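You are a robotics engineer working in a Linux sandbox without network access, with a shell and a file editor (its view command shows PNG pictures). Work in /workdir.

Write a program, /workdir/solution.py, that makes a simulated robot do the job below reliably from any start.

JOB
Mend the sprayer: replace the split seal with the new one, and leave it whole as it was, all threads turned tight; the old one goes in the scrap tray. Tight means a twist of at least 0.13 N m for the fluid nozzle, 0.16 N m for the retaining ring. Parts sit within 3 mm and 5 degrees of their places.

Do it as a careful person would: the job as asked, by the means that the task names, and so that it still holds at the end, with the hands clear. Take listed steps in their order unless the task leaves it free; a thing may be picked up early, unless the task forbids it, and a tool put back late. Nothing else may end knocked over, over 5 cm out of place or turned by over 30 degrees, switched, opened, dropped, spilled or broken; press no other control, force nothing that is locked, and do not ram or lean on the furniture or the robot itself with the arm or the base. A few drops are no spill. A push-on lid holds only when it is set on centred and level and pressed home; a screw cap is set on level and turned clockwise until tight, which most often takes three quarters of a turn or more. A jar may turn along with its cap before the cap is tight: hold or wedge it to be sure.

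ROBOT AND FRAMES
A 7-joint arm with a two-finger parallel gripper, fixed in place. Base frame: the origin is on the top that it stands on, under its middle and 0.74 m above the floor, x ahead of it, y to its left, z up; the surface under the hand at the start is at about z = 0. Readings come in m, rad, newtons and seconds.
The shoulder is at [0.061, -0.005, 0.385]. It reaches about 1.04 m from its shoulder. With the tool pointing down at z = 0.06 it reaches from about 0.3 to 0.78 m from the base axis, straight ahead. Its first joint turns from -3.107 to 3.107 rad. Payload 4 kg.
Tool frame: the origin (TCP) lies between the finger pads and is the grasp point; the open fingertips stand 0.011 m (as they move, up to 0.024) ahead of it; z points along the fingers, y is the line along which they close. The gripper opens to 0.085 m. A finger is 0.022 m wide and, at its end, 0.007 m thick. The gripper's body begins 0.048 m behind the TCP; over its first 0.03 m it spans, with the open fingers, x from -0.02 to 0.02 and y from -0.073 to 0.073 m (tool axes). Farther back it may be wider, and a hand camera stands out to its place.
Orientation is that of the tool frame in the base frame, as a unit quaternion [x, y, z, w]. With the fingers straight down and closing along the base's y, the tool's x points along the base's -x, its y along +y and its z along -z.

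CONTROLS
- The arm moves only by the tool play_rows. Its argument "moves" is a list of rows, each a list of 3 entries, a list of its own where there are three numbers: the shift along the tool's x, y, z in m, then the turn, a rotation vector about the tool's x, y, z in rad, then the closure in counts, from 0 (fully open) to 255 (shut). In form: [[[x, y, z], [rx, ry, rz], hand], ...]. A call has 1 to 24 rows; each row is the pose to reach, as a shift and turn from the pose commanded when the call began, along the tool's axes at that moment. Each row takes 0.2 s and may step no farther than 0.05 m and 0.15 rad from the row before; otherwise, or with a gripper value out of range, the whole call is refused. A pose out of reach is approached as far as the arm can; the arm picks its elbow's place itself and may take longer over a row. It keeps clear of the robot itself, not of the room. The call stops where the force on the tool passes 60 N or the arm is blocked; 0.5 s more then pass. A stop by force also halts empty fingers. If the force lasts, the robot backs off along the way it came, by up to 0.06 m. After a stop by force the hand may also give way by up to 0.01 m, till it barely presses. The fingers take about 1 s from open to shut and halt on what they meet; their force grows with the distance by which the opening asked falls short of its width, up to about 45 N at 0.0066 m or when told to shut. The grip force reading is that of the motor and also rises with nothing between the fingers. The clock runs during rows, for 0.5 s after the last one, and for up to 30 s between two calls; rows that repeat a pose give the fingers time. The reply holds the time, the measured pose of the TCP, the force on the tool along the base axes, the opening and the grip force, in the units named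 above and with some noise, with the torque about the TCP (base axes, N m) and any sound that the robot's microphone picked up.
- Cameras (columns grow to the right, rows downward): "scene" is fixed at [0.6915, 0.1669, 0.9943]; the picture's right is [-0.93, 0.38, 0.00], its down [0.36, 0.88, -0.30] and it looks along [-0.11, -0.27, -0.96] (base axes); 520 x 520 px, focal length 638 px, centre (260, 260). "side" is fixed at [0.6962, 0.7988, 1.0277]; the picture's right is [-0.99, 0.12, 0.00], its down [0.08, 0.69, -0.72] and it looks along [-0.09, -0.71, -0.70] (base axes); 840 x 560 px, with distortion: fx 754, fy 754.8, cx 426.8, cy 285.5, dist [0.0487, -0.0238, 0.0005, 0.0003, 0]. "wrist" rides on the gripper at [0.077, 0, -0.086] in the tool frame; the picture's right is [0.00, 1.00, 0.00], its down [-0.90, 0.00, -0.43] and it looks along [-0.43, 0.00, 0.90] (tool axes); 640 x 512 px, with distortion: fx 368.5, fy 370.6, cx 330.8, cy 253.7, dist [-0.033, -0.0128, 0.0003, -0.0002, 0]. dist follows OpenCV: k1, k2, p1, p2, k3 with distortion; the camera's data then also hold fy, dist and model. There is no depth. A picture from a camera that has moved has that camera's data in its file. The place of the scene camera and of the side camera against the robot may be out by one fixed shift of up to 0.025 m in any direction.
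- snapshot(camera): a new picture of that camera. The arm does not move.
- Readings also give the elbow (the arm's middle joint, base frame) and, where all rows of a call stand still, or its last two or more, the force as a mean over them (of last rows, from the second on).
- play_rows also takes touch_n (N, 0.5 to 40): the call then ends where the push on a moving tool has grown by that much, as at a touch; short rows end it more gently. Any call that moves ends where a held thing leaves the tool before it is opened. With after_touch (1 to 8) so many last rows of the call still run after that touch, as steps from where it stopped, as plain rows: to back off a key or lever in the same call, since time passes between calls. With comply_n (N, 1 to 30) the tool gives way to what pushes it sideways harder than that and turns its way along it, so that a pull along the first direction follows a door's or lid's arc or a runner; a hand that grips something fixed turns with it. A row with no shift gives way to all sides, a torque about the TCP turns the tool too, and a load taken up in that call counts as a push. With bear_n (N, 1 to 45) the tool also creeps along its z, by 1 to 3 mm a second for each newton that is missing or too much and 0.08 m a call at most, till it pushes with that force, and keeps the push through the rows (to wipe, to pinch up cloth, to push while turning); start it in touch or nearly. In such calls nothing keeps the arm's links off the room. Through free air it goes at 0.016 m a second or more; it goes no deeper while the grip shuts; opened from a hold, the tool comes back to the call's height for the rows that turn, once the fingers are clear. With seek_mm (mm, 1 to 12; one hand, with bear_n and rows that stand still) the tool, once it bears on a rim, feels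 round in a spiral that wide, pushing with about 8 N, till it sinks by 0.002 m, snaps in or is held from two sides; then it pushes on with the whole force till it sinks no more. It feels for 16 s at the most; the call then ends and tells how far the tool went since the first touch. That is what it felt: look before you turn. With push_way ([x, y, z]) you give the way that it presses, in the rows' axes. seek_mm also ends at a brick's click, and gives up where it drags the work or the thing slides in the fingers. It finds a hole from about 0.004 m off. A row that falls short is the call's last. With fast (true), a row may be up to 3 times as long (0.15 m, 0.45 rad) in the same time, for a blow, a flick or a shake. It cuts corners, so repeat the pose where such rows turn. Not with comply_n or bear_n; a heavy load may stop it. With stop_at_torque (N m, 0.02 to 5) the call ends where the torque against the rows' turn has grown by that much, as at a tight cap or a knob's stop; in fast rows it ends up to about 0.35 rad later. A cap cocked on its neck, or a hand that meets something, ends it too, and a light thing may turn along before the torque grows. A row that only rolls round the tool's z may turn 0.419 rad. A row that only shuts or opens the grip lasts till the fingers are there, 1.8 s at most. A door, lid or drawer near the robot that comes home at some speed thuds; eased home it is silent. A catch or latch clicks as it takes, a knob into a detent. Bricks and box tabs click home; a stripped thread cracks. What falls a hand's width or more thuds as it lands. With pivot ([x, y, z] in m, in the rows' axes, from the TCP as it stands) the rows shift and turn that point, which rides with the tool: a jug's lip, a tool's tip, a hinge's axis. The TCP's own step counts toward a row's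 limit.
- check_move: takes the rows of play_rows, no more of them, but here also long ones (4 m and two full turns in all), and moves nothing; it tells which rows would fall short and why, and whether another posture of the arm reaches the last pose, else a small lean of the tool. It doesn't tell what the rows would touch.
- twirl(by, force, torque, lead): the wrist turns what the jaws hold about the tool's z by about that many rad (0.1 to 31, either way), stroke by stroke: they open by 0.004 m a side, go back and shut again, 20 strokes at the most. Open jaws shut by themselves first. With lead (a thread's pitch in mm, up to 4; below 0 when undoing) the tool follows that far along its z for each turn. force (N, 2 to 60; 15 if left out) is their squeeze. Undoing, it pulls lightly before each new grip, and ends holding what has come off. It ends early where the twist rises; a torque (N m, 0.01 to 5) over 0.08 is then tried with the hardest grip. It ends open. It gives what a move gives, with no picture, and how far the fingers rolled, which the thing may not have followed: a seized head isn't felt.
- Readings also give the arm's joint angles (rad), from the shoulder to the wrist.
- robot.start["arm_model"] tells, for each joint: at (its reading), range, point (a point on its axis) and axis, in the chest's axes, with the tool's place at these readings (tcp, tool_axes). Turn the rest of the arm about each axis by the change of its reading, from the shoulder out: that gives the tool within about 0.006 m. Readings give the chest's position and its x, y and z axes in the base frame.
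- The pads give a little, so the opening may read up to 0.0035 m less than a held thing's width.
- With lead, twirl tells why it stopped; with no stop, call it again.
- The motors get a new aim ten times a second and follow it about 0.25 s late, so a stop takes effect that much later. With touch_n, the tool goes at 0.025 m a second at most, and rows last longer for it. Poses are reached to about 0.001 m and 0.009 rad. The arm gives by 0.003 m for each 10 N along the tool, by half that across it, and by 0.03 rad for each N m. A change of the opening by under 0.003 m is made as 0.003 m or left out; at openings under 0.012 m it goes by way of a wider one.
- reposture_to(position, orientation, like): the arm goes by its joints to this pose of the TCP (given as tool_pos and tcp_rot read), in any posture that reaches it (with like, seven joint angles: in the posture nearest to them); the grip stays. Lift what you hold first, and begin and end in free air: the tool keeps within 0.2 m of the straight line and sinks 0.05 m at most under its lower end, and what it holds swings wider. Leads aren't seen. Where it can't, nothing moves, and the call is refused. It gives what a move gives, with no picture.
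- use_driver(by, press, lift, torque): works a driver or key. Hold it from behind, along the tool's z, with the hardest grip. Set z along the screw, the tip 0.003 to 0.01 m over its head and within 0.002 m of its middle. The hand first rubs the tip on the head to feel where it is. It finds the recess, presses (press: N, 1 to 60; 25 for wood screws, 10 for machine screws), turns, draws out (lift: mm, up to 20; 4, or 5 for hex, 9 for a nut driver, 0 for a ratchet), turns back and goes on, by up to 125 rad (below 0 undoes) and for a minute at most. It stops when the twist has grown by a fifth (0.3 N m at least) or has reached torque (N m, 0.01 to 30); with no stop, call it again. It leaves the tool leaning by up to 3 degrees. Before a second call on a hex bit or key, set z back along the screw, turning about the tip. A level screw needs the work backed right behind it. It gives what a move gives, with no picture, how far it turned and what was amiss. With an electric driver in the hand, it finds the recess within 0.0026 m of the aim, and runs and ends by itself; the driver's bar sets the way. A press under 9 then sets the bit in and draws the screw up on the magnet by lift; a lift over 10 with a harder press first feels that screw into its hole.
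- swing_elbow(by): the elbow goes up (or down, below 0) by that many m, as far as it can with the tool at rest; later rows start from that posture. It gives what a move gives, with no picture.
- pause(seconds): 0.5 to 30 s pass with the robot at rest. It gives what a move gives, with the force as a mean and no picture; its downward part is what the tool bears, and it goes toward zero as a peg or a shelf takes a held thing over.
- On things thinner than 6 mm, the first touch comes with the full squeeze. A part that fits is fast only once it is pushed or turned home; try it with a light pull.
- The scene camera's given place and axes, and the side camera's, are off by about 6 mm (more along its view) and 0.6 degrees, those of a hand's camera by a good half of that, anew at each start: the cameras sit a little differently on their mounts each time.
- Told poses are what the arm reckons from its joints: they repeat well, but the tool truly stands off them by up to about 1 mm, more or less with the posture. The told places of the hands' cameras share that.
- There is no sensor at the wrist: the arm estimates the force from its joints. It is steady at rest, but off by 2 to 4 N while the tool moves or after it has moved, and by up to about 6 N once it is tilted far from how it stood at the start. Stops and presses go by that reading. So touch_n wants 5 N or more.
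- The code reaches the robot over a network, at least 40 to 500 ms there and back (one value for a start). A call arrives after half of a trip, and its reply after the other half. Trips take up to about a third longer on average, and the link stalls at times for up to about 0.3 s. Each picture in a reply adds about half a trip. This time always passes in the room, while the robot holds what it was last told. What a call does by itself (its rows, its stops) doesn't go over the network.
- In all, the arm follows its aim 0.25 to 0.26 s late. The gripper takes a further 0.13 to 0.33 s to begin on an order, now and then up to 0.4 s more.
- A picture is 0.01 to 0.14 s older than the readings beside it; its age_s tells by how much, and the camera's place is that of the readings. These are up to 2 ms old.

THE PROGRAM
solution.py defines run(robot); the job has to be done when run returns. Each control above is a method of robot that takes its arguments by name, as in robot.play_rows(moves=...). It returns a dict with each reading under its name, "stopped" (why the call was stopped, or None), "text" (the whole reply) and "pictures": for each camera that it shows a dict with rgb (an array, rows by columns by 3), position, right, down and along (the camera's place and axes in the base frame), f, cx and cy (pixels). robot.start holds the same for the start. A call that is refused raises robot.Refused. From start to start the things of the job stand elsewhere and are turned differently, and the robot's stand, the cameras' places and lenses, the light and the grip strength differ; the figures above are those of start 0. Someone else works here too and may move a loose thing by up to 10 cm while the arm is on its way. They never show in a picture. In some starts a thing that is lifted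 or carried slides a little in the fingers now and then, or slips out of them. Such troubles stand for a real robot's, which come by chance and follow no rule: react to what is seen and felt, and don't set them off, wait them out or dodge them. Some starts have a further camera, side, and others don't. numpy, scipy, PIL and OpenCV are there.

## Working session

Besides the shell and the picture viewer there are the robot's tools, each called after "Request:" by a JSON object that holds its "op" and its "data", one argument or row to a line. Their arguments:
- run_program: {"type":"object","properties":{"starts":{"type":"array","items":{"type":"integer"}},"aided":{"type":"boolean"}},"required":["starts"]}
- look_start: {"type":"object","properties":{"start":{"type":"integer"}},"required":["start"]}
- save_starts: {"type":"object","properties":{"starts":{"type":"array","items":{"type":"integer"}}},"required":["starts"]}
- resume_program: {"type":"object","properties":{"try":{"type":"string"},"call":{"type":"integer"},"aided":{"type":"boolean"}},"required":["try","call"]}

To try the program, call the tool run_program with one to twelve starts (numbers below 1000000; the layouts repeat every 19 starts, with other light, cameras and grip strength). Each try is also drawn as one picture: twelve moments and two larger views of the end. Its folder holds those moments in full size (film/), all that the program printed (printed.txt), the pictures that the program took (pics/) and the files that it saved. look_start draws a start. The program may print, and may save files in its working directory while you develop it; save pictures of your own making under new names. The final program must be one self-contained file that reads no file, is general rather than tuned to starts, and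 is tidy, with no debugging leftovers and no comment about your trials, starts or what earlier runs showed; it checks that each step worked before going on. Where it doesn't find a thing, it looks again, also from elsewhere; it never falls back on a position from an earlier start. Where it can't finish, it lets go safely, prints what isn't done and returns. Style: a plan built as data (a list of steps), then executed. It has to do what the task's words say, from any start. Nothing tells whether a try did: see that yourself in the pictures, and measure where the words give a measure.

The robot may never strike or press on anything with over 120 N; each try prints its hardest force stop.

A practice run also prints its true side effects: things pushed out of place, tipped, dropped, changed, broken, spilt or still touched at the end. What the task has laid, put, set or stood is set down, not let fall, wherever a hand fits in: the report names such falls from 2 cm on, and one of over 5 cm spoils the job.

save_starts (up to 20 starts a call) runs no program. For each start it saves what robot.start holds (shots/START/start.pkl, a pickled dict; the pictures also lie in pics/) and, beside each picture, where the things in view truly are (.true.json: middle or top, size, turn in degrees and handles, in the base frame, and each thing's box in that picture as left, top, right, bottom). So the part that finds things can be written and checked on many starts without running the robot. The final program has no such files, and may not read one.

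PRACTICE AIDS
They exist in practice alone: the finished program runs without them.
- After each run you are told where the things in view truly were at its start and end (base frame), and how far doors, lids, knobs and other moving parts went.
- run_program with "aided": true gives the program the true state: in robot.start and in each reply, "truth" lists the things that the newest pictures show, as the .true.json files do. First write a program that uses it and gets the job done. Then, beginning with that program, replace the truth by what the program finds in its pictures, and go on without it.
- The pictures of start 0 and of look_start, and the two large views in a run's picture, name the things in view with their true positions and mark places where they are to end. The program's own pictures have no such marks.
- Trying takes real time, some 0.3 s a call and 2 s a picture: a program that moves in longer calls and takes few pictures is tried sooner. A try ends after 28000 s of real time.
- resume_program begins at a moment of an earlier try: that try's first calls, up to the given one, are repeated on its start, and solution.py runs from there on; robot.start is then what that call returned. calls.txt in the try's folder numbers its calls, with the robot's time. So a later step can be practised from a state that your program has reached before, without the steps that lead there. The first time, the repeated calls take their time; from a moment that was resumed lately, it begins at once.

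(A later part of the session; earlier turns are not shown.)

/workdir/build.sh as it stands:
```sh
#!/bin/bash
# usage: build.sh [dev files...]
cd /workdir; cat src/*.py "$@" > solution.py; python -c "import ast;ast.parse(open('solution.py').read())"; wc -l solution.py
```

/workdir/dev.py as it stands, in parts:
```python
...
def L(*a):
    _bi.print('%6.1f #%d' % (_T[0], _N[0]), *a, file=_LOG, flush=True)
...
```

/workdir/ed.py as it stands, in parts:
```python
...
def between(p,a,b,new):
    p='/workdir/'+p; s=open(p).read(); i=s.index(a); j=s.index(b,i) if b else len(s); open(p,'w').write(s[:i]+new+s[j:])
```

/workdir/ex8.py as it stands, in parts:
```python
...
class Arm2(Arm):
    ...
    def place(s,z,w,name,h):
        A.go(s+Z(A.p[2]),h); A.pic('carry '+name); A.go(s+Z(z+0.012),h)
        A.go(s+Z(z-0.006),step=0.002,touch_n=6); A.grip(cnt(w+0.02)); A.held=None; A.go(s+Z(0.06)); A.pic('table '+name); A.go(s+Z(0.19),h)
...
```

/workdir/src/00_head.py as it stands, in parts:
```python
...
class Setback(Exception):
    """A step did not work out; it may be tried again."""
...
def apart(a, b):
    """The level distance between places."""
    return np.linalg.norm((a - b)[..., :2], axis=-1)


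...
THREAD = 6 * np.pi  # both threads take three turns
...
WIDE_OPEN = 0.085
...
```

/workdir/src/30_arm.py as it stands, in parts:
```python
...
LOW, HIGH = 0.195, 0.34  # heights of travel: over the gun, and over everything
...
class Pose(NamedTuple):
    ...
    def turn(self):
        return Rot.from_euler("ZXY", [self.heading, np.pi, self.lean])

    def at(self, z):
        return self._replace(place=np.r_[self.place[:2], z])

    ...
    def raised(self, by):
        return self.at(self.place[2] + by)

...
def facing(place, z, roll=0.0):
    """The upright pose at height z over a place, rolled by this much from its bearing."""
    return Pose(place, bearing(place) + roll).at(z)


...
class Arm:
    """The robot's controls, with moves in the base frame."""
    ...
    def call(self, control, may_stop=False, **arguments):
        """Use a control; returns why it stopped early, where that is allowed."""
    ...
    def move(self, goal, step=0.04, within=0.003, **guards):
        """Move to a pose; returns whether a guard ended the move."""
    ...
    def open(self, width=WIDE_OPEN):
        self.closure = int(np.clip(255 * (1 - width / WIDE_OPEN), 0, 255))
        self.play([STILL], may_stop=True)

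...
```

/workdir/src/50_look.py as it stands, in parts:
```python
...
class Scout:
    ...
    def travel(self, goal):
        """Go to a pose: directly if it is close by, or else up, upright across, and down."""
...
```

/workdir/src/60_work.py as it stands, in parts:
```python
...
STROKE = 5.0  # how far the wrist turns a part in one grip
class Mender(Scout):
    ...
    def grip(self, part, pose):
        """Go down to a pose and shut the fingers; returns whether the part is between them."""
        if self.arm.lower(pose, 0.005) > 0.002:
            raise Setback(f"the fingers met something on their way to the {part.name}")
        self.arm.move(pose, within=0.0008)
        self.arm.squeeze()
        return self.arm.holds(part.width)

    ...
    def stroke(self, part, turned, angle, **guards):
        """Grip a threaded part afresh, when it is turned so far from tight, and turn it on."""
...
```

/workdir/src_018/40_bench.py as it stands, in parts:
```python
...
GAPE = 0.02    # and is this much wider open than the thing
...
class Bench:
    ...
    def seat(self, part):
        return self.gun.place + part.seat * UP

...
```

```bash
cd /workdir && for f in runs/01[0-8]_start*/log.txt; do grep -H -E "left the tool|has slid|SLID" $f | grep -v "made to" | grep -v '   \. ' | grep -v '   |' | cut -c6-200; done | awk '!s[$0]++' | head -90
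```

```text
014_start19/log.txt:SLID 177.8 fluid nozzle [ 0.3 -0.1  5.6] 5 [0.619, -0.089, 0.174] [0.6188, -0.0885, 0.1946] 0.0189 None
014_start19/log.txt:SLID 179.8 fluid nozzle [1.  0.1 0.4] 5 [0.586, 0.131, 0.175] [0.5847, 0.1316, 0.196] 0.0189 None
014_start19/log.txt:SLID 181.4 fluid nozzle [-0.5  0.2 -0.6] 5 [0.584, 0.131, 0.017] [0.5834, 0.1317, 0.0374] 0.0189 None
014_start19/log.txt:SLID 183.0 fluid nozzle [ 0.2 -0.8 -0.3] 5 [0.584, 0.13, 0.012] [0.5831, 0.1299, 0.0321] 0.0189 stopped in row 5: the force on the tool changed by as much as was asked; the co
014_start29/log.txt:SLID 87.2 retaining ring [-0.5  1.6 -0.2] 0 [0.399, 0.094, 0.179] [0.3995, 0.0949, 0.195] 0.0448 None
014_start29/log.txt:SLID 190.5 fluid nozzle [-0.9  2.5 -0.5] 0 [0.43, 0.013, 0.011] [0.4304, 0.0152, 0.0257] 0.0389 None
014_start36/log.txt:go 107.4 [0.5004, -0.2246, 0.1895] h-0.474 [-0.004 -0.001] F [-1.9, 0.4, -1.1] Tz -0.02 w 0.0 g 11.7 j [-0.393, -0.288] stopped in row 3: the held thing left the tool; the com
014_start36/log.txt:SLID 107.4 air cap [-0.8  0.4 47. ] 0 [0.5, -0.225, 0.13] [0.5004, -0.2246, 0.1895] 0.0 stopped in row 3: the held thing left the tool; the commanded pose is now the measured 
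014_start37/log.txt:SLID 89.1 retaining ring [-2.1  0.2  0.9] 1 [0.547, 0.053, 0.178] [0.5486, 0.053, 0.1945] 0.0445 None
014_start37/log.txt:SLID 186.7 fluid nozzle [-1.6 -0.   0.4] 0 [0.547, 0.053, 0.18] [0.5482, 0.0531, 0.1952] 0.0187 None
014_start37/log.txt:SLID 218.6 air baffle [-0.3  1.8 -0.5] 0 [0.511, 0.271, 0.005] [0.5115, 0.2724, 0.0265] 0.0525 None
015_start13/log.txt: 494.2 #266 PRINT Setback (screw on the fluid nozzle): stopped in row 8: the held thing left the tool; the commanded pose is now the measured one
015_start13/log.txt: 608.0 #338 PRINT Setback (screw on the fluid nozzle): the fluid nozzle has slid in the fingers
015_start13/log.txt: 643.9 #361 PRINT Setback (screw on the fluid nozzle): the fluid nozzle has slid in the fingers
015_start13/log.txt: 648.7 #364 SLID fluid nozzle [-35.7 -71.4  86.7] 0 [0.569 0.236 0.011]
015_start13/log.txt: 648.7 #364 PRINT Setback (clear the hand): stopped in row 4: the held thing left the tool; the commanded pose is now the measured one
015_start14/log.txt: 441.9 #223 SLID split seal [-1.3 -0.   2.9] 23 [0.795 0.296 0.318]
015_start14/log.txt: 564.4 #292 SLID split seal [  7.7 143.9 157.8] 77 [0.922 0.194 0.035]
015_start14/log.txt: 564.4 #292 PRINT Setback (put the split seal in the scrap tray): stopped in row 4: the held thing left the tool; the commanded pose is now the measured one
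015_start16/log.txt: 456.1 #278 PRINT Setback (screw on the fluid nozzle): the fluid nozzle has slid in the fingers
015_start7/log.txt: 180.7 #87 SLID retaining ring [-2.   1.  -0.6] 0 [0.34  0.558 0.063]
015_start7/log.txt: 451.9 #229 PRINT Setback (put on the new seal): the new seal has slid in the fingers
015_start8/log.txt: 465.3 #281 PRINT Setback (screw on the fluid nozzle): the fluid nozzle has slid in the fingers
015_start8/log.txt: 497.9 #306 PRINT Setback (screw on the fluid nozzle): the fluid nozzle has slid in the fingers
015_start8/log.txt: 530.0 #330 PRINT Setback (screw on the fluid nozzle): the fluid nozzle has slid in the fingers
015_start8/log.txt: 561.9 #353 PRINT Setback (screw on the fluid nozzle): the fluid nozzle has slid in the fingers
016_start1/log.txt: 161.0 #78 SLID retaining ring [ 2.  -0.8  0.4] 0 [0.48  0.    0.017]
016_start1/log.txt: 579.4 #283 SETBACK stopped in row 3: the held thing left the tool; the commanded pose is now the measured one
016_start10/log.txt: 137.3 #76 SLID retaining ring [-2.   0.   1.3] 0 [0.339 0.339 0.177]
016_start12/log.txt: 588.6 #331 PRINT Setback (put on the air cap): stopped in row 6: the held thing left the tool; the commanded pose is now the measured one
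016_start18/log.txt: 196.4 #92 SLID air cap [ 50.4 -20.7  47. ] 120 [0.727 0.128 0.014]
016_start18/log.txt: 196.4 #92 PRINT Setback (take off the air cap): stopped in row 6: the held thing left the tool; the commanded pose is now the measured one
016_start2/log.txt: 159.5 #90 SLID air cap [0.5 0.2 4.6] 0 [0.399 0.279 0.171]
016_start2/log.txt: 195.8 #106 SLID air cap [  0.4  -0.4 154.6] 0 [0.4   0.279 0.016]
016_start2/log.txt: 197.7 #107 SLID air cap [-157.   -95.     0.1] 0 [0.4   0.279 0.016]
016_start2/log.txt: 198.8 #108 SLID air cap [  0.3   1.3 -30.2] 0 [0.4   0.279 0.016]
016_start2/log.txt: 200.6 #109 SLID air cap [ -0.3  -0.5 -22.9] 0 [0.4   0.279 0.016]
016_start2/log.txt: 713.6 #431 PRINT Setback (screw on the retaining ring): the retaining ring has slid in the fingers
016_start2/log.txt: 744.5 #446 SLID retaining ring [ -0.7   1.2 148. ] 0 [0.481 0.36  0.017]
016_start2/log.txt: 746.0 #447 SLID retaining ring [ -47.6 -132.5   -0.2] 0 [0.481 0.36  0.017]
016_start2/log.txt: 747.2 #448 SLID retaining ring [  0.    0.4 -30.7] 0 [0.481 0.36  0.017]
016_start2/log.txt: 749.7 #449 SLID retaining ring [ -0.5   0.9 -42.8] 0 [0.481 0.36  0.017]
016_start4/log.txt: 744.6 #378 SETBACK stopped in row 9: the held thing left the tool; the commanded pose is now the measured one
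016_start5/log.txt: 242.5 #128 PRINT Setback (take off the fluid nozzle): stopped in row 6: the held thing left the tool; the commanded pose is now the measured one
017_start39/log.txt: 165.4 #89 SLID retaining ring [26.4  4.7 87.5] 0 [ 0.528 -0.004  0.017]
017_start39/log.txt: 168.3 #91 SLID retaining ring [22.6 -0.7 -8.4] 0 [ 0.528 -0.004  0.017]
017_start39/log.txt: 221.2 #122 SLID air cap [26.5  9.8 68.9] 0 [ 0.377 -0.262  0.016]
017_start39/log.txt: 224.5 #124 SLID air cap [ 27.8   0.6 -15.5] 0 [ 0.377 -0.262  0.016]
017_start39/log.txt: 330.3 #175 SLID fluid nozzle [ 49.6  -6.9 150. ] 0 [0.52  0.033 0.011]
017_start39/log.txt: 333.5 #177 SLID fluid nozzle [ 52.    0.3 -25.2] 0 [0.52  0.033 0.011]
017_start40/log.txt: 146.7 #77 SLID retaining ring [ 99.8  10.7 122.9] 179 [0.577 0.43  0.02 ]
017_start40/log.txt: 148.3 #78 SLID retaining ring [5.2 1.  3.8] 180 [0.582 0.433 0.017]
017_start40/log.txt: 149.6 #79 SLID retaining ring [ 19.5  -0.  -16.3] 180 [0.582 0.433 0.017]
017_start40/log.txt: 471.0 #246 SLID air cap [ 67.6   0.  156. ] 0 [0.493 0.356 0.016]
017_start40/log.txt: 474.1 #248 SLID air cap [ 51.8   0.3 -32.1] 0 [0.493 0.356 0.016]
017_start41/log.txt: 143.2 #77 SLID retaining ring [-1.2 -0.9 69.7] 0 [0.706 0.126 0.017]
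017_start41/log.txt: 146.2 #79 SLID retaining ring [27.8 -0.7 -4.9] 0 [0.706 0.126 0.017]
017_start41/log.txt: 195.2 #108 SLID air cap [21.4 -2.  53.6] 0 [ 0.594 -0.147  0.016]
017_start41/log.txt: 198.1 #110 SLID air cap [13.  -0.4 -5.9] 0 [ 0.594 -0.147  0.016]
017_start41/log.txt: 727.6 #398 SLID air cap [ 0.3 -1.   3.9] 0 [ 0.655 -0.053  0.178]
017_start41/log.txt: 728.6 #400 PRINT Setback (put on the air cap): the air cap has slid in the fingers
017_start42/log.txt: 157.1 #77 SLID retaining ring [12.6  3.1 45.1] 0 [ 0.699 -0.085  0.017]
017_start42/log.txt: 160.2 #79 SLID retaining ring [ 7.6 -0.4 -1.5] 0 [ 0.699 -0.085  0.017]
017_start42/log.txt: 217.1 #109 SLID air cap [ 91.1  18.7 121.2] 0 [0.79  0.152 0.016]
017_start42/log.txt: 220.4 #111 SLID air cap [ 38.4  -0.4 -36.7] 0 [0.79  0.152 0.016]
017_start42/log.txt: 394.3 #194 PRINT Setback (take off the air baffle): stopped in row 5: the held thing left the tool; the commanded pose is now the measured one
017_start43/log.txt: 162.9 #78 SLID retaining ring [136.8  -7.  119.9] 180 [ 0.697 -0.426  0.017]
017_start43/log.txt: 166.3 #80 SLID retaining ring [ 25.8   0.2 -31.5] 180 [ 0.697 -0.426  0.017]
017_start45/log.txt: 169.6 #80 SLID retaining ring [143.6  23.  180.6] 17 [0.456 0.738 0.026]
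017_start45/log.txt: 171.5 #81 SLID retaining ring [-2.4 -8.5  8.8] 0 [0.449 0.743 0.017]
017_start45/log.txt: 173.3 #82 SLID retaining ring [ 71.   -0.  -75.7] 0 [0.449 0.743 0.017]
017_start46/log.txt: 175.1 #78 SLID retaining ring [ 78.1 -11.8 129. ] 178 [0.766 0.178 0.018]
017_start46/log.txt: 177.1 #79 SLID retaining ring [-4.  -0.9  0. ] 180 [0.762 0.178 0.017]
017_start46/log.txt: 178.7 #80 SLID retaining ring [ 33.   -3.  -23.7] 180 [0.762 0.178 0.017]
017_start46/log.txt: 461.0 #205 SLID air cap [ 49.   14.4 119.2] 99 [0.749 0.146 0.014]
017_start46/log.txt: 464.8 #207 SLID air cap [ 40.1  -0.2 -23.5] 99 [0.749 0.146 0.014]
017_start47/log.txt: 173.9 #81 SLID retaining ring [85.5 -0.1 70. ] 178 [0.562 0.431 0.017]
017_start47/log.txt: 175.8 #82 SLID retaining ring [-1.9  0.8 -0.7] 180 [0.561 0.429 0.017]
017_start47/log.txt: 177.6 #83 SLID retaining ring [ 23.5  -1.  -32. ] 180 [0.561 0.429 0.017]
017_start47/log.txt: 385.9 #179 SLID air cap [31.2  2.9 98.8] 99 [0.702 0.147 0.014]
017_start47/log.txt: 389.1 #181 SLID air cap [12.   0.8 -4.6] 99 [0.702 0.147 0.014]
017_start47/log.txt: 657.0 #300 SLID air baffle [-43.6  -1.2 100.3] 0 [0.627 0.102 0.005]
017_start47/log.txt: 660.8 #302 SLID air baffle [49.4  0.7  6.9] 0 [0.627 0.102 0.005]
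017_start48/log.txt: 158.9 #79 SLID retaining ring [36.9  0.8 48.5] 93 [0.372 0.376 0.023]
017_start48/log.txt: 162.2 #81 SLID retaining ring [11.3 -0.4 -8.5] 90 [0.371 0.376 0.023]
017_start48/log.txt: 289.7 #145 SLID air cap [-11.1   1.4  83.6] 0 [0.345 0.344 0.016]
017_start48/log.txt: 292.8 #147 SLID air cap [16.3 -0.   0.1] 0 [0.345 0.344 0.016]
017_start49/log.txt: 141.6 #78 SLID retaining ring [ 7.1 -4.  96.9] 2 [ 0.293 -0.459  0.017]
017_start49/log.txt: 144.3 #80 SLID retaining ring [13.8  1.  -1.8] 0 [ 0.292 -0.458  0.017]
017_start49/log.txt: 194.5 #110 SLID air cap [27.5 31.6 82. ] 99 [ 0.217 -0.361  0.015]
```

```bash
cd /workdir && cat > e2.py <<'E'
from ed import *
between('src/60_work.py','''        seat = self.bench.seat(part)
        pose = facing(seat, seat[2] + part.hold)
        self.arm.open(part.width + GAPE)
''','''            if self.arm.move(self.arm.pose.raised(0.012)''','''        seat, has_fallen = self.bench.seat(part), part in self.bench.fallen
        pose = facing(seat, seat[2] + part.hold)
        self.arm.open(WIDE_OPEN if has_fallen else part.width + GAPE)
        self.travel(pose.at(LOW if has_fallen else max(pose.place[2] + 0.02, 0.165)))
        if self.grip(part, pose):
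            for turned in np.arange(0, THREAD, STROKE) if part.pitch and not has_fallen else ():
                self.stroke(part, turned, -STROKE)
''')
E
cat ed.py; cp src/60_work.py /tmp/w.py; python e2.py; diff /tmp/w.py src/60_work.py
cat > exd.py <<'E'

# ---- practice only: let parts fall at random points of a carry
_left = [4]; _rng = [None]; RATE = 0.8
_play = Arm.play
def _drop_play(self, rows, may_stop=False, **guards):
    m = _M[0]
    if m and m.held and self.closure == 255 and not guards and _left[0] > 0:
        shifts = np.array([np.zeros(3)] + [np.asarray(r[0], float) for r in rows])
        steps = np.linalg.norm(np.diff(shifts, axis=0), axis=1)
        places = self.aim[0] + self.aim[1].apply(shifts[1:])
        odds = steps * RATE * np.where(apart(places, m.bench.gun.place) < 0.07, 2.0, 0.5) * (places[:, 2] > 0.06)
        hits = np.flatnonzero(_rng[0].random(len(steps)) < odds)
        if len(hits):
            k = hits[0]; _left[0] -= 1
            wide = int(255 * (1 - (self.opening + 0.008) / WIDE_OPEN))
            rows = (list(rows) + list(rows[-1:]) * 4)[:min(k + 3, 24)]
            moves = [[np.asarray(s).tolist(), np.asarray(r).tolist(), wide if i >= k - 1 else 255] for i, (s, r) in enumerate(rows)]
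            self.closure = wide
            self.call('play_rows', True, moves=moves); self.call('pause', seconds=1.5)
            L('DROP', m.held.name, m.bench.gun.turn.inv().apply(places[k] - m.bench.gun.place))
            self.robot.snapshot(camera='wrist'); self.robot.snapshot(camera='scene')
            t = _K.get(m.held.name)
            L('LANDED', m.held.name, m.bench.gun.turn.inv().apply(t['c'] - m.bench.gun.place), t['tilt'], t['c'])
            raise Setback('left the tool (made to)')
    return _play(self, rows, may_stop, **guards)
Arm.play = _drop_play
_run2 = run
def run(robot):
    _rng[0] = np.random.default_rng(int(np.asarray(robot.start['pictures']['scene']['rgb']).sum()))
    _run2(robot)
E
./build.sh dev.py exd.py
```

```text
def sub(p,a,b):
    p='/workdir/'+p; s=open(p).read(); assert a in s,(p,a); open(p,'w').write(s.replace(a,b,1))
def between(p,a,b,new):
    p='/workdir/'+p; s=open(p).read(); i=s.index(a); j=s.index(b,i) if b else len(s); open(p,'w').write(s[:i]+new+s[j:])
54c54
<         seat = self.bench.seat(part)
---
>         seat, has_fallen = self.bench.seat(part), part in self.bench.fallen
56,57c56,57
<         self.arm.open(part.width + GAPE)
<         self.travel(pose.at(max(pose.place[2] + 0.02, 0.165)))
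---
>         self.arm.open(WIDE_OPEN if has_fallen else part.width + GAPE)
>         self.travel(pose.at(LOW if has_fallen else max(pose.place[2] + 0.02, 0.165)))
59c59
<             for turned in np.arange(0, THREAD, STROKE) if part.pitch else ():
---
>             for turned in np.arange(0, THREAD, STROKE) if part.pitch and not has_fallen else ():
1547 solution.py
```

Request:
{"op": "run_program", "data": {
  "starts": [100,101,102,103,104,105,106,107,108,109,110,111],
  "aided": true
}}

```text
start 100: the program ran to its end; ended at 1610 s after 776 calls; force stops 0; side effects: none; picture: runs/020_start100/film.png
truly, at the start (base frame, m): new seal middle [0.756, -0.201, 0.004], turned -62.0 degrees; air cap middle [0.5, -0.225, 0.13], turned -180.0 degrees; retaining ring middle [0.5, -0.225, 0.107], turned 180.0 degrees; gun scrap top [0.158, -0.419, 0.004], turned 175.0 degrees; scrap tray middle [0.158, -0.419, 0.013], turned 175.0 degrees; gun leaflet middle [0.41, -0.608, 0.133], turned -176.0 degrees
truly, at the end (base frame, m): new seal middle [0.56, -0.1, 0.035], turned -57.0 degrees; air baffle middle [0.548, -0.285, 0.005], turned -75.0 degrees; air cap middle [0.56, -0.1, 0.016], turned -164.0 degrees; fluid nozzle middle [0.641, -0.22, 0.011], turned 108.0 degrees; retaining ring middle [0.561, -0.34, 0.017], turned 96.0 degrees; split seal middle [0.157, -0.422, 0.008], turned 84.0 degrees; gun scrap top [0.158, -0.419, 0.004], turned 175.0 degrees
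286 Setback (take off the air baffle): left the tool (made to)
382 Setback (put on the new seal): something is in the way of the new seal
389 Setback (clear the hand): something is in the way of the new seal
396 Setback (clear the hand): something is in the way of the new seal
402 Setback (clear the hand): something is in the way of the new seal
409 Setback (clear the hand): something is in the way of the new seal
660 Setback (put on the new seal): the new seal is not found standing within reach
1152 Setback (put on the new seal): the new seal is nowhere to be seen
1599 Setback (put on the new seal): the new seal is nowhere to be seen
1610 Not done: put on the new seal; put on the air baffle; screw the fluid nozzle on tight; put on the air cap; line up the cap and screw the retaining ring on tight

start 101: the program ran to its end; ended at 333 s after 185 calls; force stops 0; side effects: none; picture: runs/020_start101/film.png
truly, at the start (base frame, m): new seal middle [0.196, -0.275, 0.004], turned -64.0 degrees; air cap middle [0.477, 0.018, 0.13], turned 45.0 degrees; fluid nozzle middle [0.477, 0.018, 0.126], turned 45.0 degrees; retaining ring middle [0.477, 0.018, 0.107], turned 45.0 degrees; gun scrap top [0.658, 0.355, 0.004], turned 77.0 degrees; gun leaflet middle [0.274, 0.299, 0.133], turned 50.0 degrees
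truly, at the end (base frame, m): new seal middle [0.196, -0.275, 0.004], turned -64.0 degrees; air baffle middle [0.477, 0.018, 0.111], turned 45.0 degrees; air cap middle [0.579, -0.08, 0.016], turned 35.0 degrees; fluid nozzle middle [0.338, -0.028, 0.01], turned 93.0 degrees; retaining ring middle [0.481, -0.12, 0.017], turned -50.0 degrees; split seal middle [0.477, 0.018, 0.102], turned 45.0 degrees; gun scrap top [0.658, 0.355, 0.004], turned 77.0 degrees
278 Setback (take off the fluid nozzle): left the tool (made to)
297 Setback (take off the fluid nozzle): the fluid nozzle doesn't come off
310 Setback (take off the fluid nozzle): the fluid nozzle doesn't come off
328 Setback (take off the fluid nozzle): left the tool (made to)
333 Not done: take off the fluid nozzle; take off the air baffle; put the split seal in the scrap tray; put on the new seal; put on the air baffle; screw the fluid

start 102: the program ran to its end; ended at 944 s after 549 calls; force stops 0; side effects: none; picture: runs/020_start102/film.png
truly, at the start (base frame, m): new seal middle [0.136, 0.83, 0.004], turned 10.0 degrees; air cap middle [0.225, 0.5, 0.13], turned -90.0 degrees; fluid nozzle middle [0.225, 0.5, 0.126], turned -90.0 degrees; retaining ring middle [0.225, 0.5, 0.107], turned -90.0 degrees; gun scrap top [0.325, 0.144, 0.004], turned -115.0 degrees
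truly, at the end (base frame, m): new seal middle [0.225, 0.501, 0.102], turned -5.0 degrees; air cap middle [0.225, 0.5, 0.13], turned -90.0 degrees; fluid nozzle middle [0.225, 0.5, 0.126], turned -63.0 degrees; retaining ring middle [0.225, 0.5, 0.107], turned -168.0 degrees; gun scrap top [0.325, 0.144, 0.004], turned -115.0 degrees
257 Setback (take off the fluid nozzle): left the tool (made to)
282 Setback (take off the fluid nozzle): left the tool (made to)
421 Setback (put on the new seal): the fingers missed the new seal
521 Setback (screw the fluid nozzle on tight): left the tool (made to)
579 Setback (screw the fluid nozzle on tight): left the tool (made to)
591 Setback (screw the fluid nozzle on tight): the fluid nozzle doesn't come off
944 The sprayer is mended.

start 103: the program ran to its end; ended at 783 s after 458 calls; force stops 0; side effects: none; picture: runs/020_start103/film.png
truly, at the start (base frame, m): new seal middle [0.621, -0.047, 0.004], turned 29.0 degrees; air cap middle [0.583, 0.018, 0.13], turned 135.0 degrees; retaining ring middle [0.583, 0.018, 0.107], turned 135.0 degrees; gun scrap top [0.345, 0.229, 0.004], turned 112.0 degrees; gun leaflet middle [0.339, -0.189, 0.133], turned 127.0 degrees
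truly, at the end (base frame, m): new seal middle [0.583, 0.017, 0.102], turned -14.0 degrees; air cap middle [0.584, 0.018, 0.13], turned 136.0 degrees; fluid nozzle middle [0.583, 0.018, 0.126], turned 43.0 degrees; retaining ring middle [0.583, 0.018, 0.107], turned 57.0 degrees; split seal middle [0.343, 0.227, 0.008], turned 172.0 degrees; gun scrap top [0.345, 0.229, 0.004], turned 112.0 degrees; gun leaflet middle [0.339, -0.189, 0.133], turned 127.0 degrees
329 Setback (put on the new seal): left the tool (made to)
384 Setback (put on the new seal): left the tool (made to)
783 The sprayer is mended.

start 104: the program ran to its end; ended at 934 s after 525 calls; force stops 0; side effects: none; picture: runs/020_start104/film.png
truly, at the start (base frame, m): new seal middle [0.641, 0.384, 0.004], turned 89.0 degrees; air cap middle [0.583, 0.265, 0.13], turned -135.0 degrees; retaining ring middle [0.583, 0.265, 0.107], turned -135.0 degrees; gun scrap top [0.484, -0.057, 0.004], turned -152.0 degrees
truly, at the end (base frame, m): new seal middle [0.633, 0.267, 0.004], turned 74.0 degrees; air baffle middle [0.482, 0.461, 0.005], turned -115.0 degrees; air cap middle [0.661, 0.14, 0.016], turned -150.0 degrees; fluid nozzle middle [0.4, 0.279, 0.011], turned 160.0 degrees; retaining ring middle [0.481, 0.361, 0.017], turned -50.0 degrees; split seal middle [0.482, -0.057, 0.008], turned -170.0 degrees; gun scrap top [0.484, -0.057, 0.004], turned -152.0 degrees; gun leaflet middle [0.806, -0.03, 0.133], turned -130.0 degrees; scrap tray middle [0.484, -0.057, 0.013], turned -152.0 degrees
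137 Setback (take off the retaining ring): left the tool (made to)
156 Setback (take off the retaining ring): the retaining ring doesn't come off
363 Setback (put on the new seal): left the tool (made to)
536 Setback (put on the new seal): the new seal is not found standing within reach
734 Setback (put on the new seal): the new seal is not found standing within reach
931 Setback (put on the new seal): the new seal is not found standing within reach
934 Not done: put on the new seal; put on the air baffle; screw the fluid nozzle on tight; put on the air cap; line up the cap and screw the retaining ring on tight

start 105: the program ran to its end; ended at 1127 s after 565 calls; force stops 0; side effects: gun baffle on the floor; picture: runs/020_start105/film.png
truly, at the start (base frame, m): new seal middle [0.001, 0.358, 0.004], turned 124.0 degrees; air cap middle [0.4, 0.225, 0.13], turned 0.0 degrees; retaining ring middle [0.4, 0.225, 0.107], turned 0.0 degrees; gun scrap top [0.748, 0.21, 0.004], turned 15.0 degrees
truly, at the end (base frame, m): new seal middle [0.001, 0.358, 0.004], turned 124.0 degrees; air cap middle [0.34, 0.339, 0.016], turned 17.0 degrees; fluid nozzle middle [0.401, 0.079, 0.011], turned 44.0 degrees; retaining ring middle [0.344, 0.454, 0.017], turned 30.0 degrees; split seal middle [0.4, 0.224, 0.102], turned 0.0 degrees; gun scrap top [0.748, 0.21, 0.004], turned 15.0 degrees
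191 Setback (take off the retaining ring): left the tool (made to)
326 Setback (take off the fluid nozzle): left the tool (made to)
375 Setback (take off the air baffle): left the tool (made to)
626 Setback (take off the air baffle): the air baffle is nowhere to be seen
876 Setback (take off the air baffle): the air baffle is nowhere to be seen
1123 Setback (take off the air baffle): stopped in row 14: the arm was blocked (arm near the robot's body); the commanded pose is now the measured one
1127 Not done: take off the air baffle; put the split seal in the scrap tray; put on the new seal; put on the air baffle; screw the fluid nozzle on tight; put on the

start 106: the program ran to its end; ended at 1047 s after 544 calls; force stops 0; side effects: none; picture: runs/020_start106/film.png
truly, at the start (base frame, m): new seal middle [0.051, -0.441, 0.004], turned -59.0 degrees; air cap middle [0.35, -0.325, 0.13], turned 0.0 degrees; retaining ring middle [0.35, -0.325, 0.107], turned 0.0 degrees; gun scrap top [0.664, -0.18, 0.004], turned 4.0 degrees
truly, at the end (base frame, m): new seal middle [0.35, -0.326, 0.102], turned -17.0 degrees; air cap middle [0.35, -0.325, 0.13], turned 0.0 degrees; fluid nozzle middle [0.35, -0.325, 0.126], turned 117.0 degrees; retaining ring middle [0.35, -0.325, 0.107], turned -79.0 degrees; split seal middle [0.664, -0.182, 0.008], turned 55.0 degrees; gun scrap top [0.664, -0.18, 0.004], turned 4.0 degrees; gun leaflet middle [0.467, 0.027, 0.133], turned 8.0 degrees
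176 Setback (take off the air cap): left the tool (made to)
344 Setback (put the split seal in the scrap tray): stopped in row 5: the held thing left the tool; the commanded pose is now the measured one
465 Setback (screw the fluid nozzle on tight): left the tool (made to)
890 Setback (line up the cap and screw the retaining ring on tight): the retaining ring has slid in the fingers
1047 The sprayer is mended.

start 107: the program ran to its end; ended at 979 s after 551 calls; force stops 0; side effects: none; picture: runs/020_start107/film.png
truly, at the start (base frame, m): new seal middle [0.406, 0.038, 0.004], turned -101.0 degrees; air cap middle [0.275, 0.4, 0.13], turned 90.0 degrees; retaining ring middle [0.275, 0.4, 0.107], turned 90.0 degrees; gun scrap top [0.301, 0.738, 0.004], turned 95.0 degrees; gun leaflet middle [-0.056, 0.47, 0.133], turned 101.0 degrees
truly, at the end (base frame, m): new seal middle [0.275, 0.4, 0.102], turned -46.0 degrees; air cap middle [0.275, 0.4, 0.13], turned -90.0 degrees; fluid nozzle middle [0.275, 0.4, 0.126], turned -9.0 degrees; retaining ring middle [0.275, 0.4, 0.107], turned 12.0 degrees; split seal middle [0.3, 0.746, 0.008], turned 100.0 degrees; gun scrap top [0.301, 0.738, 0.004], turned 95.0 degrees; gun leaflet middle [-0.056, 0.47, 0.133], turned 101.0 degrees
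604 Setback (put on the air cap): stopped in row 5: the held thing left the tool; the commanded pose is now the measured one
739 Setback (put on the air cap): stopped in row 4: the held thing left the tool; the commanded pose is now the measured one
978 The sprayer is mended.

start 108: the program ran to its end; ended at 1036 s after 517 calls; force stops 0; side effects: gun seal worn was dropped, not set down; picture: runs/020_start108/film.png
truly, at the start (base frame, m): new seal middle [0.701, -0.251, 0.004], turned 70.0 degrees; air cap middle [0.513, 0.089, 0.13], turned 135.0 degrees; retaining ring middle [0.513, 0.089, 0.107], turned 135.0 degrees; gun scrap top [0.14, 0.233, 0.004], turned 121.0 degrees; gun leaflet middle [0.364, -0.243, 0.133], turned 122.0 degrees
truly, at the end (base frame, m): new seal middle [0.513, 0.088, 0.102], turned 103.0 degrees; air cap middle [0.513, 0.089, 0.13], turned 136.0 degrees; fluid nozzle middle [0.513, 0.089, 0.126], turned 16.0 degrees; retaining ring middle [0.513, 0.089, 0.107], turned 152.0 degrees; split seal middle [0.135, 0.227, 0.008], turned 4.0 degrees; gun scrap top [0.14, 0.233, 0.004], turned 121.0 degrees; gun leaflet middle [0.364, -0.243, 0.133], turned 122.0 degrees
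269 Setback (take off the fluid nozzle): left the tool (made to)
290 Setback (take off the fluid nozzle): the fluid nozzle doesn't come off
311 Setback (take off the fluid nozzle): left the tool (made to)
480 Setback (put the split seal in the scrap tray): left the tool (made to)
559 Setback (put the split seal in the scrap tray): left the tool (made to)
1036 The sprayer is mended.

start 109: the program ran to its end; ended at 1008 s after 590 calls; force stops 0; side effects: gun seal worn was dropped, not set down; picture: runs/020_start109/film.png
truly, at the start (base frame, m): new seal middle [0.358, 0.341, 0.004], turned 131.0 degrees; air cap middle [0.4, 0.225, 0.13], turned 0.0 degrees; fluid nozzle middle [0.4, 0.225, 0.126], turned 0.0 degrees; retaining ring middle [0.4, 0.225, 0.107], turned 0.0 degrees; gun scrap top [0.792, 0.298, 0.004], turned 28.0 degrees
truly, at the end (base frame, m): new seal middle [0.4, 0.225, 0.102], turned 115.0 degrees; air cap middle [0.4, 0.225, 0.13], turned 0.0 degrees; fluid nozzle middle [0.4, 0.225, 0.126], turned -98.0 degrees; retaining ring middle [0.4, 0.225, 0.107], turned -78.0 degrees; split seal middle [0.808, 0.298, 0.008], turned 9.0 degrees; gun scrap top [0.792, 0.298, 0.004], turned 28.0 degrees; gun leaflet middle [0.411, 0.567, 0.133], turned 2.0 degrees
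286 Setback (take off the air baffle): left the tool (made to)
342 Setback (put the split seal in the scrap tray): left the tool (made to)
452 Setback (put the split seal in the scrap tray): left the tool (made to)
569 Setback (screw the fluid nozzle on tight): left the tool (made to)
619 Setback (screw the fluid nozzle on tight): the fluid nozzle has slid in the fingers
756 Setback (put on the air cap): stopped in row 4: the held thing left the tool; the commanded pose is now the measured one
1008 The sprayer is mended.

start 110: the program ran to its end; ended at 534 s after 259 calls; force stops 0; side effects: none; picture: runs/020_start110/film.png
truly, at the start (base frame, m): new seal middle [0.782, -0.408, 0.004], turned -110.0 degrees; air cap middle [0.619, -0.159, 0.13], turned 135.0 degrees; retaining ring middle [0.619, -0.159, 0.107], turned 135.0 degrees; gun scrap top [0.408, 0.003, 0.004], turned 142.0 degrees; scrap tray middle [0.408, 0.003, 0.013], turned 142.0 degrees
truly, at the end (base frame, m): new seal middle [0.782, -0.408, 0.004], turned -110.0 degrees; air baffle middle [0.619, -0.159, 0.111], turned 135.0 degrees; air cap middle [0.62, 0.06, 0.016], turned 157.0 degrees; fluid nozzle middle [0.832, -0.296, 0.008], turned 78.0 degrees; retaining ring middle [0.681, -0.02, 0.017], turned 73.0 degrees; split seal middle [0.619, -0.159, 0.102], turned 135.0 degrees; gun scrap top [0.408, 0.003, 0.004], turned 142.0 degrees; gun leaflet middle [0.309, -0.321, 0.133], turned 147.0 degrees
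283 Setback (take off the fluid nozzle): stopped in row 20: the held thing left the tool; the commanded pose is now the measured one
355 Setback (take off the fluid nozzle): the hand can't get at the fallen fluid nozzle
410 Setback (take off the fluid nozzle): the hand can't get at the fallen fluid nozzle
521 Setback (take off the fluid nozzle): the hand can't get at the fallen fluid nozzle
534 Not done: take off the fluid nozzle; take off the air baffle; put the split seal in the scrap tray; put on the new seal; put on the air baffle; screw the fluid

start 111: the program ran to its end; ended at 809 s after 422 calls; force stops 0; side effects: none; picture: runs/020_start111/film.png
truly, at the start (base frame, m): new seal middle [0.3, -0.029, 0.004], turned 101.0 degrees; air cap middle [0.325, 0.35, 0.13], turned 90.0 degrees; retaining ring middle [0.325, 0.35, 0.107], turned 90.0 degrees; gun scrap top [0.322, 0.631, 0.004], turned 116.0 degrees; gun leaflet middle [0.0, 0.47, 0.133], turned 102.0 degrees
truly, at the end (base frame, m): new seal middle [0.325, 0.35, 0.102], turned 159.0 degrees; air cap middle [0.325, 0.349, 0.13], turned 88.0 degrees; fluid nozzle middle [0.325, 0.35, 0.126], turned -18.0 degrees; retaining ring middle [0.325, 0.35, 0.107], turned 16.0 degrees; split seal middle [0.324, 0.63, 0.008], turned 105.0 degrees; gun scrap top [0.322, 0.631, 0.004], turned 116.0 degrees; gun leaflet middle [0.0, 0.47, 0.133], turned 102.0 degrees; scrap tray middle [0.322, 0.631, 0.013], turned 116.0 degrees
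426 Setback (put on the air baffle): left the tool (made to)
808 The sprayer is mended.
```

```bash
cd /workdir && grep -H -E "DROP|LANDED" runs/020_start*/log.txt | cut -c10-150; echo; grep -v '   \. ' runs/020_start100/log.txt | sed -n '/STEP take off the air cap/,/not found standing/p' | grep -v is_seen | cut -c1-210 | head -70
```

```text
start100/log.txt: 286.1 #148 DROP air baffle [0.0059 0.0339 0.1963]
start100/log.txt: 286.1 #150 LANDED air baffle [-0.0487  0.0608  0.0062] 0 [ 0.548 -0.285  0.005]
start101/log.txt: 278.2 #150 DROP fluid nozzle [-0.0008 -0.0001  0.1953]
start101/log.txt: 278.2 #152 LANDED fluid nozzle [-0.0002  0.0008  0.1303] 0 [0.477 0.018 0.13 ]
start101/log.txt: 327.6 #180 DROP fluid nozzle [-0.0338 -0.0124  0.1956]
start101/log.txt: 327.6 #182 LANDED fluid nozzle [-0.1309  0.0667  0.0103] 90 [ 0.338 -0.028  0.01 ]
start102/log.txt: 256.8 #139 DROP fluid nozzle [0.0002 0.0005 0.1764]
start102/log.txt: 256.8 #141 LANDED fluid nozzle [0.0006 0.0001 0.13  ] 0 [0.225 0.5   0.13 ]
start102/log.txt: 282.1 #154 DROP fluid nozzle [ 0.0402 -0.1452  0.1698]
start102/log.txt: 282.1 #156 LANDED fluid nozzle [ 0.0405 -0.1469  0.011 ] 0 [0.078 0.46  0.011]
start102/log.txt: 520.8 #302 DROP fluid nozzle [ 0.0399 -0.1478  0.1708]
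start102/log.txt: 520.8 #304 LANDED fluid nozzle [ 0.0395 -0.1459  0.011 ] 0 [0.079 0.461 0.011]
start102/log.txt: 579.0 #337 DROP fluid nozzle [ 0.0006 -0.0002  0.1541]
start102/log.txt: 579.0 #339 LANDED fluid nozzle [0.0006 0.0001 0.13  ] 0 [0.225 0.5   0.13 ]
start103/log.txt: 329.0 #184 DROP new seal [ 0.036  -0.0619  0.1955]
start103/log.txt: 329.0 #186 LANDED new seal [ 0.0026 -0.0713  0.004 ] 0 [0.632 0.07  0.004]
start103/log.txt: 383.7 #217 DROP new seal [ 0.1961 -0.1603  0.195 ]
start103/log.txt: 383.7 #219 LANDED new seal [ 0.2099 -0.1737  0.004 ] 0 [0.558 0.289 0.004]
start104/log.txt: 136.7 #77 DROP retaining ring [0.0001 0.0003 0.1951]
start104/log.txt: 136.7 #79 LANDED retaining ring [0.0001 0.0004 0.1111] 0 [0.583 0.265 0.111]
start104/log.txt: 363.2 #205 DROP new seal [-0.0194  0.0546  0.1947]
start104/log.txt: 363.2 #207 LANDED new seal [-0.0367  0.0344  0.0041] 0 [0.633 0.267 0.004]
start105/log.txt: 191.4 #105 DROP retaining ring [-0.0163  0.0418  0.1948]
start105/log.txt: 191.4 #107 LANDED retaining ring [-0.0554  0.2291  0.0169] 0 [0.344 0.454 0.017]
start105/log.txt: 326.5 #175 DROP fluid nozzle [ 0.0003 -0.      0.176 ]
start105/log.txt: 326.5 #177 LANDED fluid nozzle [0.0004 0.0001 0.1299] 0 [0.4   0.225 0.13 ]
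start105/log.txt: 375.4 #204 DROP air baffle [0.0003 0.0004 0.1949]
start105/log.txt: 375.4 #206 LANDED air baffle [0.0004 0.0001 0.1109] 0 [0.4   0.225 0.111]
start106/log.txt: 175.6 #94 DROP air cap [ 0.0296 -0.1344  0.0725]
start106/log.txt: 175.6 #96 LANDED air cap [ 0.0246 -0.1254  0.0158] 0 [ 0.375 -0.451  0.016]
start106/log.txt: 465.1 #246 DROP fluid nozzle [-0.0347  0.0024  0.195 ]
start106/log.txt: 465.1 #248 LANDED fluid nozzle [-0.1684  0.0077  0.0078] 127 [ 0.182 -0.318  0.008]
start108/log.txt: 268.7 #129 DROP fluid nozzle [-0.0012  0.0001  0.1763]
start108/log.txt: 268.7 #131 LANDED fluid nozzle [0.0005 0.0002 0.13  ] 0 [0.513 0.089 0.13 ]
start108/log.txt: 310.7 #151 DROP fluid nozzle [-0.009  -0.0686  0.1952]
start108/log.txt: 310.7 #153 LANDED fluid nozzle [ 0.148  -0.1408  0.01  ] 90 [0.508 0.293 0.01 ]
start108/log.txt: 480.4 #233 DROP split seal [ 0.1441 -0.0001  0.1954]
start108/log.txt: 480.4 #235 LANDED split seal [0.2169 0.0069 0.004 ] 0 [0.355 0.237 0.004]
start108/log.txt: 559.1 #275 DROP split seal [0.3662 0.1659 0.1527]
start108/log.txt: 559.1 #277 LANDED split seal [0.3657 0.1692 0.008 ] 0 [0.135 0.227 0.008]
start109/log.txt: 286.2 #159 DROP air baffle [ 0.0607 -0.2245  0.17  ]
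start109/log.txt: 286.2 #161 LANDED air baffle [ 0.0608 -0.2242  0.0052] 0 [0.46  0.    0.005]
start109/log.txt: 342.0 #190 DROP split seal [0.1835 0.0351 0.1954]
start109/log.txt: 342.0 #192 LANDED split seal [0.1786 0.0309 0.0042] 0 [0.578 0.255 0.004]
start109/log.txt: 452.3 #249 DROP split seal [0.3934 0.0731 0.1317]
start109/log.txt: 452.3 #251 LANDED split seal [0.4086 0.0741 0.0082] 0 [0.808 0.298 0.008]
start109/log.txt: 568.8 #327 DROP fluid nozzle [ 0.0996 -0.1447  0.1468]
start109/log.txt: 568.8 #329 LANDED fluid nozzle [ 0.1038 -0.1442  0.0112] 0 [0.503 0.08  0.011]
start111/log.txt: 426.0 #228 DROP air baffle [ 0.1314 -0.1351  0.1467]
start111/log.txt: 426.0 #230 LANDED air baffle [ 0.1238 -0.1443  0.005 ] 0 [0.47  0.474 0.005]

 159.2 #84 STEP take off the air cap
 172.5 #92 grip  air cap P([ 0.4996 -0.2241  0.141 ] h-0.471 l0.00) -> True ([0.5, -0.224, 0.13], -180.0, 0)
 175.7 #94 free_spot  air cap 0.0000 -> [[ 0.56   -0.1    -0.0012], P([ 0.56   -0.1     0.0263] h-0.197 l0.00)] ([0.501, -0.224, 0.184], -180.0, 0)
 186.3 #99 set_down  P([ 0.56   -0.1     0.0263] h-0.197 l0.00) -> None 
 186.3 #100 STEP take off the fluid nozzle
 197.6 #107 grip  fluid nozzle P([ 0.4996 -0.2241  0.1398] h-0.471 l0.00) -> True ([0.5, -0.225, 0.126], -180.0, 0)
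 251.5 #130 free_spot  fluid nozzle 0.0000 -> [[ 0.64   -0.22   -0.0012], P([ 0.64   -0.22    0.0248] h-0.363 l0.00)] ([0.5, -0.225, 0.126], -180.0, 0)
 267.7 #136 set_down  P([ 0.64   -0.22    0.0248] h-0.363 l0.00) -> None 
 267.7 #137 MOVED fluid nozzle [ 0.5   -0.225  0.126] [ 0.641 -0.22   0.011] 0
 267.7 #137 STEP take off the air baffle
 279.3 #144 grip  air baffle P([ 0.4996 -0.2241  0.131 ] h-0.471 l0.00) -> True None
 282.6 #146 free_spot  air baffle 0.0000 -> [[ 0.46   -0.36   -0.0012], P([ 0.46   -0.36    0.0248] h-0.733 l0.00)] None
 283.9 #147    | heard: thud
 286.1 #148 DROP air baffle [0.0059 0.0339 0.1963]
 286.1 #150 LANDED air baffle [-0.0487  0.0608  0.0062] 0 [ 0.548 -0.285  0.005]
 286.1 #150 PRINT Setback (take off the air baffle): left the tool (made to)
 286.1 #150 STEP clear the hand
 288.1 #151 STEP take off the air baffle
 292.8 #155 loose_sightings   air baffle -> [S([ 0.5483 -0.2834 -0.0012] 0.68)] ([0.548, -0.285, 0.005], -75.0, 0)
 292.8 #155 lumps   air baffle -> [S([ 0.5483 -0.2834 -0.0012] 0.68), S([ 0.5488 -0.2851 -0.0012] 28.64)] ([0.548, -0.285, 0.005], -75.0, 0)
 314.7 #166 loose_sightings   air baffle -> [S([ 0.5476 -0.284  -0.0012] 0.78)] ([0.548, -0.285, 0.005], -75.0, 0)
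 314.7 #166 lumps   air baffle -> [S([ 0.5476 -0.284  -0.0012] 0.78), S([ 0.5499 -0.2749 -0.0012] 24.00)] ([0.548, -0.285, 0.005], -75.0, 0)
 314.7 #166 loose_sightings   air baffle -> [S([ 0.5478 -0.2845 -0.0012] 0.76)] ([0.548, -0.285, 0.005], -75.0, 0)
 314.7 #166 lumps   air baffle -> [S([ 0.5478 -0.2845 -0.0012] 0.76), S([ 0.5503 -0.2884 -0.0012] 27.63)] ([0.548, -0.285, 0.005], -75.0, 0)
 314.7 #166 loose_sightings   air baffle -> [S([ 0.5476 -0.285  -0.0012] 0.78)] ([0.548, -0.285, 0.005], -75.0, 0)
 314.7 #166 lumps   air baffle -> [S([ 0.5476 -0.285  -0.0012] 0.78), S([ 0.5505 -0.2888 -0.0012] 20.84)] ([0.548, -0.285, 0.005], -75.0, 0)
 314.7 #166 examine  air baffle [ 0.5483 -0.2834 -0.0012] -> S([ 0.5475 -0.2845 -0.0012] 0.72 ax[0. 0. 1.]) ([0.548, -0.285, 0.005], -75.0, 0)
 314.7 #166 STEP put the split seal in the scrap tray
 331.1 #173 grip  split seal P([ 0.4996 -0.2241  0.1223] h-0.471 l0.00) -> True ([0.5, -0.224, 0.102], 180.0, 0)
 348.4 #182 set_down  P([ 0.1564 -0.4213  0.0283] h-2.131 l0.00) -> None 
 348.4 #183 STEP put on the new seal
 364.2 #191 inspect  new seal [ 0.7548 -0.2007 -0.0012] -> P([ 0.7561 -0.201   0.0256] h-0.281 l0.14) ([0.756, -0.201, 0.004], -62.0, 0)
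 370.1 #194 grip  new seal P([ 0.7561 -0.201   0.0256] h-0.281 l0.14) -> True ([0.756, -0.201, 0.004], -62.0, 0)
 370.1 #195 fit_in_hand   0.0030 -> [[-0.0047  0.      0.0266], 0.7023] ([0.756, -0.201, 0.004], -62.0, 0)
 372.7 #196 free_spot  new seal 0.1416 -> [[ 0.56   -0.1    -0.0012], P([ 0.5604 -0.1001  0.0257] h-0.197 l0.14)] ([0.756, -0.201, 0.173], -62.0, 0)
 382.2 #201 PRINT Setback (put on the new seal): something is in the way of the new seal
 382.2 #201 STEP clear the hand
 384.3 #202 free_spot  new seal 0.1382 -> [[ 0.56   -0.1    -0.0012], P([ 0.5604 -0.1001  0.0256] h-0.197 l0.14)] ([0.559, -0.101, 0.173], -57.0, 0)
 388.9 #204 PRINT Setback (clear the hand): something is in the way of the new seal
 388.9 #204 STEP clear the hand
 391.0 #205 free_spot  new seal 0.1392 -> [[ 0.56   -0.1    -0.0012], P([ 0.5604 -0.1001  0.0256] h-0.197 l0.14)] ([0.56, -0.1, 0.173], -57.0, 0)
 395.6 #207 PRINT Setback (clear the hand): something is in the way of the new seal
 395.6 #207 STEP clear the hand
 397.7 #208 free_spot  new seal 0.1382 -> [[ 0.56   -0.1    -0.0012], P([ 0.5604 -0.1001  0.0256] h-0.197 l0.14)] ([0.558, -0.1, 0.173], -57.0, 0)
 402.3 #210 PRINT Setback (clear the hand): something is in the way of the new seal
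 402.3 #210 STEP clear the hand
 404.4 #211 free_spot  new seal 0.1392 -> [[ 0.56   -0.1    -0.0012], P([ 0.5604 -0.1001  0.0256] h-0.197 l0.14)] ([0.559, -0.1, 0.173], -57.0, 0)
 409.0 #213 PRINT Setback (clear the hand): something is in the way of the new seal
 409.0 #213 STEP put on the new seal
 411.7 #215 SLID new seal [-1.5  0.4 12.2] 0 [ 0.56  -0.1    0.035]
 413.0 #216 SLID new seal [ 5.  -0.   0.8] 0 [ 0.56  -0.1    0.035]
 413.0 #217 loose_sightings   new seal -> [] ([0.56, -0.1, 0.035], -57.0, 0)
 413.0 #217 inspect  new seal [ 0.56   -0.1    -0.0012] -> None ([0.56, -0.1, 0.035], -57.0, 0)
 416.5 #218 SLID new seal [ -0.1   1.1 270.8] 0 [ 0.56  -0.1    0.035]
 417.6 #219 SLID new seal [-0.3 -2.9 -0.4] 0 [ 0.56  -0.1    0.035]
 417.6 #220 loose_sightings   new seal -> [S([ 0.5538 -0.099  -0.0012] 0.67)] ([0.56, -0.1, 0.035], -57.0, 0)
 422.0 #222 SLID new seal [   7.6    1.3 -271.2] 0 [ 0.56  -0.1    0.035]
 422.0 #223 loose_sightings   new seal -> [] ([0.56, -0.1, 0.035], -57.0, 0)
 422.0 #223 inspect  new seal [ 0.5538 -0.099  -0.0012] -> None ([0.56, -0.1, 0.035], -57.0, 0)
 424.6 #224 SLID new seal [  0.1   0.7 126.2] 0 [ 0.56  -0.1    0.035]
 426.7 #225 SLID new seal [  0.4   1.1 145.8] 0 [ 0.56  -0.1    0.035]
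 430.9 #226 SLID new seal [-6.3 -1.2 -1.1] 0 [ 0.56  -0.1    0.035]
 432.0 #228 loose_sightings   new seal -> [S([ 0.5624 -0.1031 -0.0012] 0.77)] ([0.56, -0.1, 0.035], -57.0, 0)
 437.7 #230 SLID new seal [  -3.9   -2.6 -144.7] 0 [ 0.56  -0.1    0.035]
 440.0 #231 SLID new seal [   0.2   -0.2 -125.7] 0 [ 0.56  -0.1    0.035]
 440.0 #232 loose_sightings   new seal -> [] ([0.56, -0.1, 0.035], -57.0, 0)
 440.0 #232 inspect  new seal [ 0.5624 -0.1031 -0.0012] -> None ([0.56, -0.1, 0.035], -57.0, 0)
 442.5 #233 SLID new seal [  0.8  -0.  125.7] 0 [ 0.56  -0.1    0.035]
 444.6 #234 SLID new seal [  0.5  -0.1 145.6] 0 [ 0.56  -0.1    0.035]
 448.9 #235 SLID new seal [ 1.5  3.2 -1.4] 0 [ 0.56  -0.1    0.035]
```

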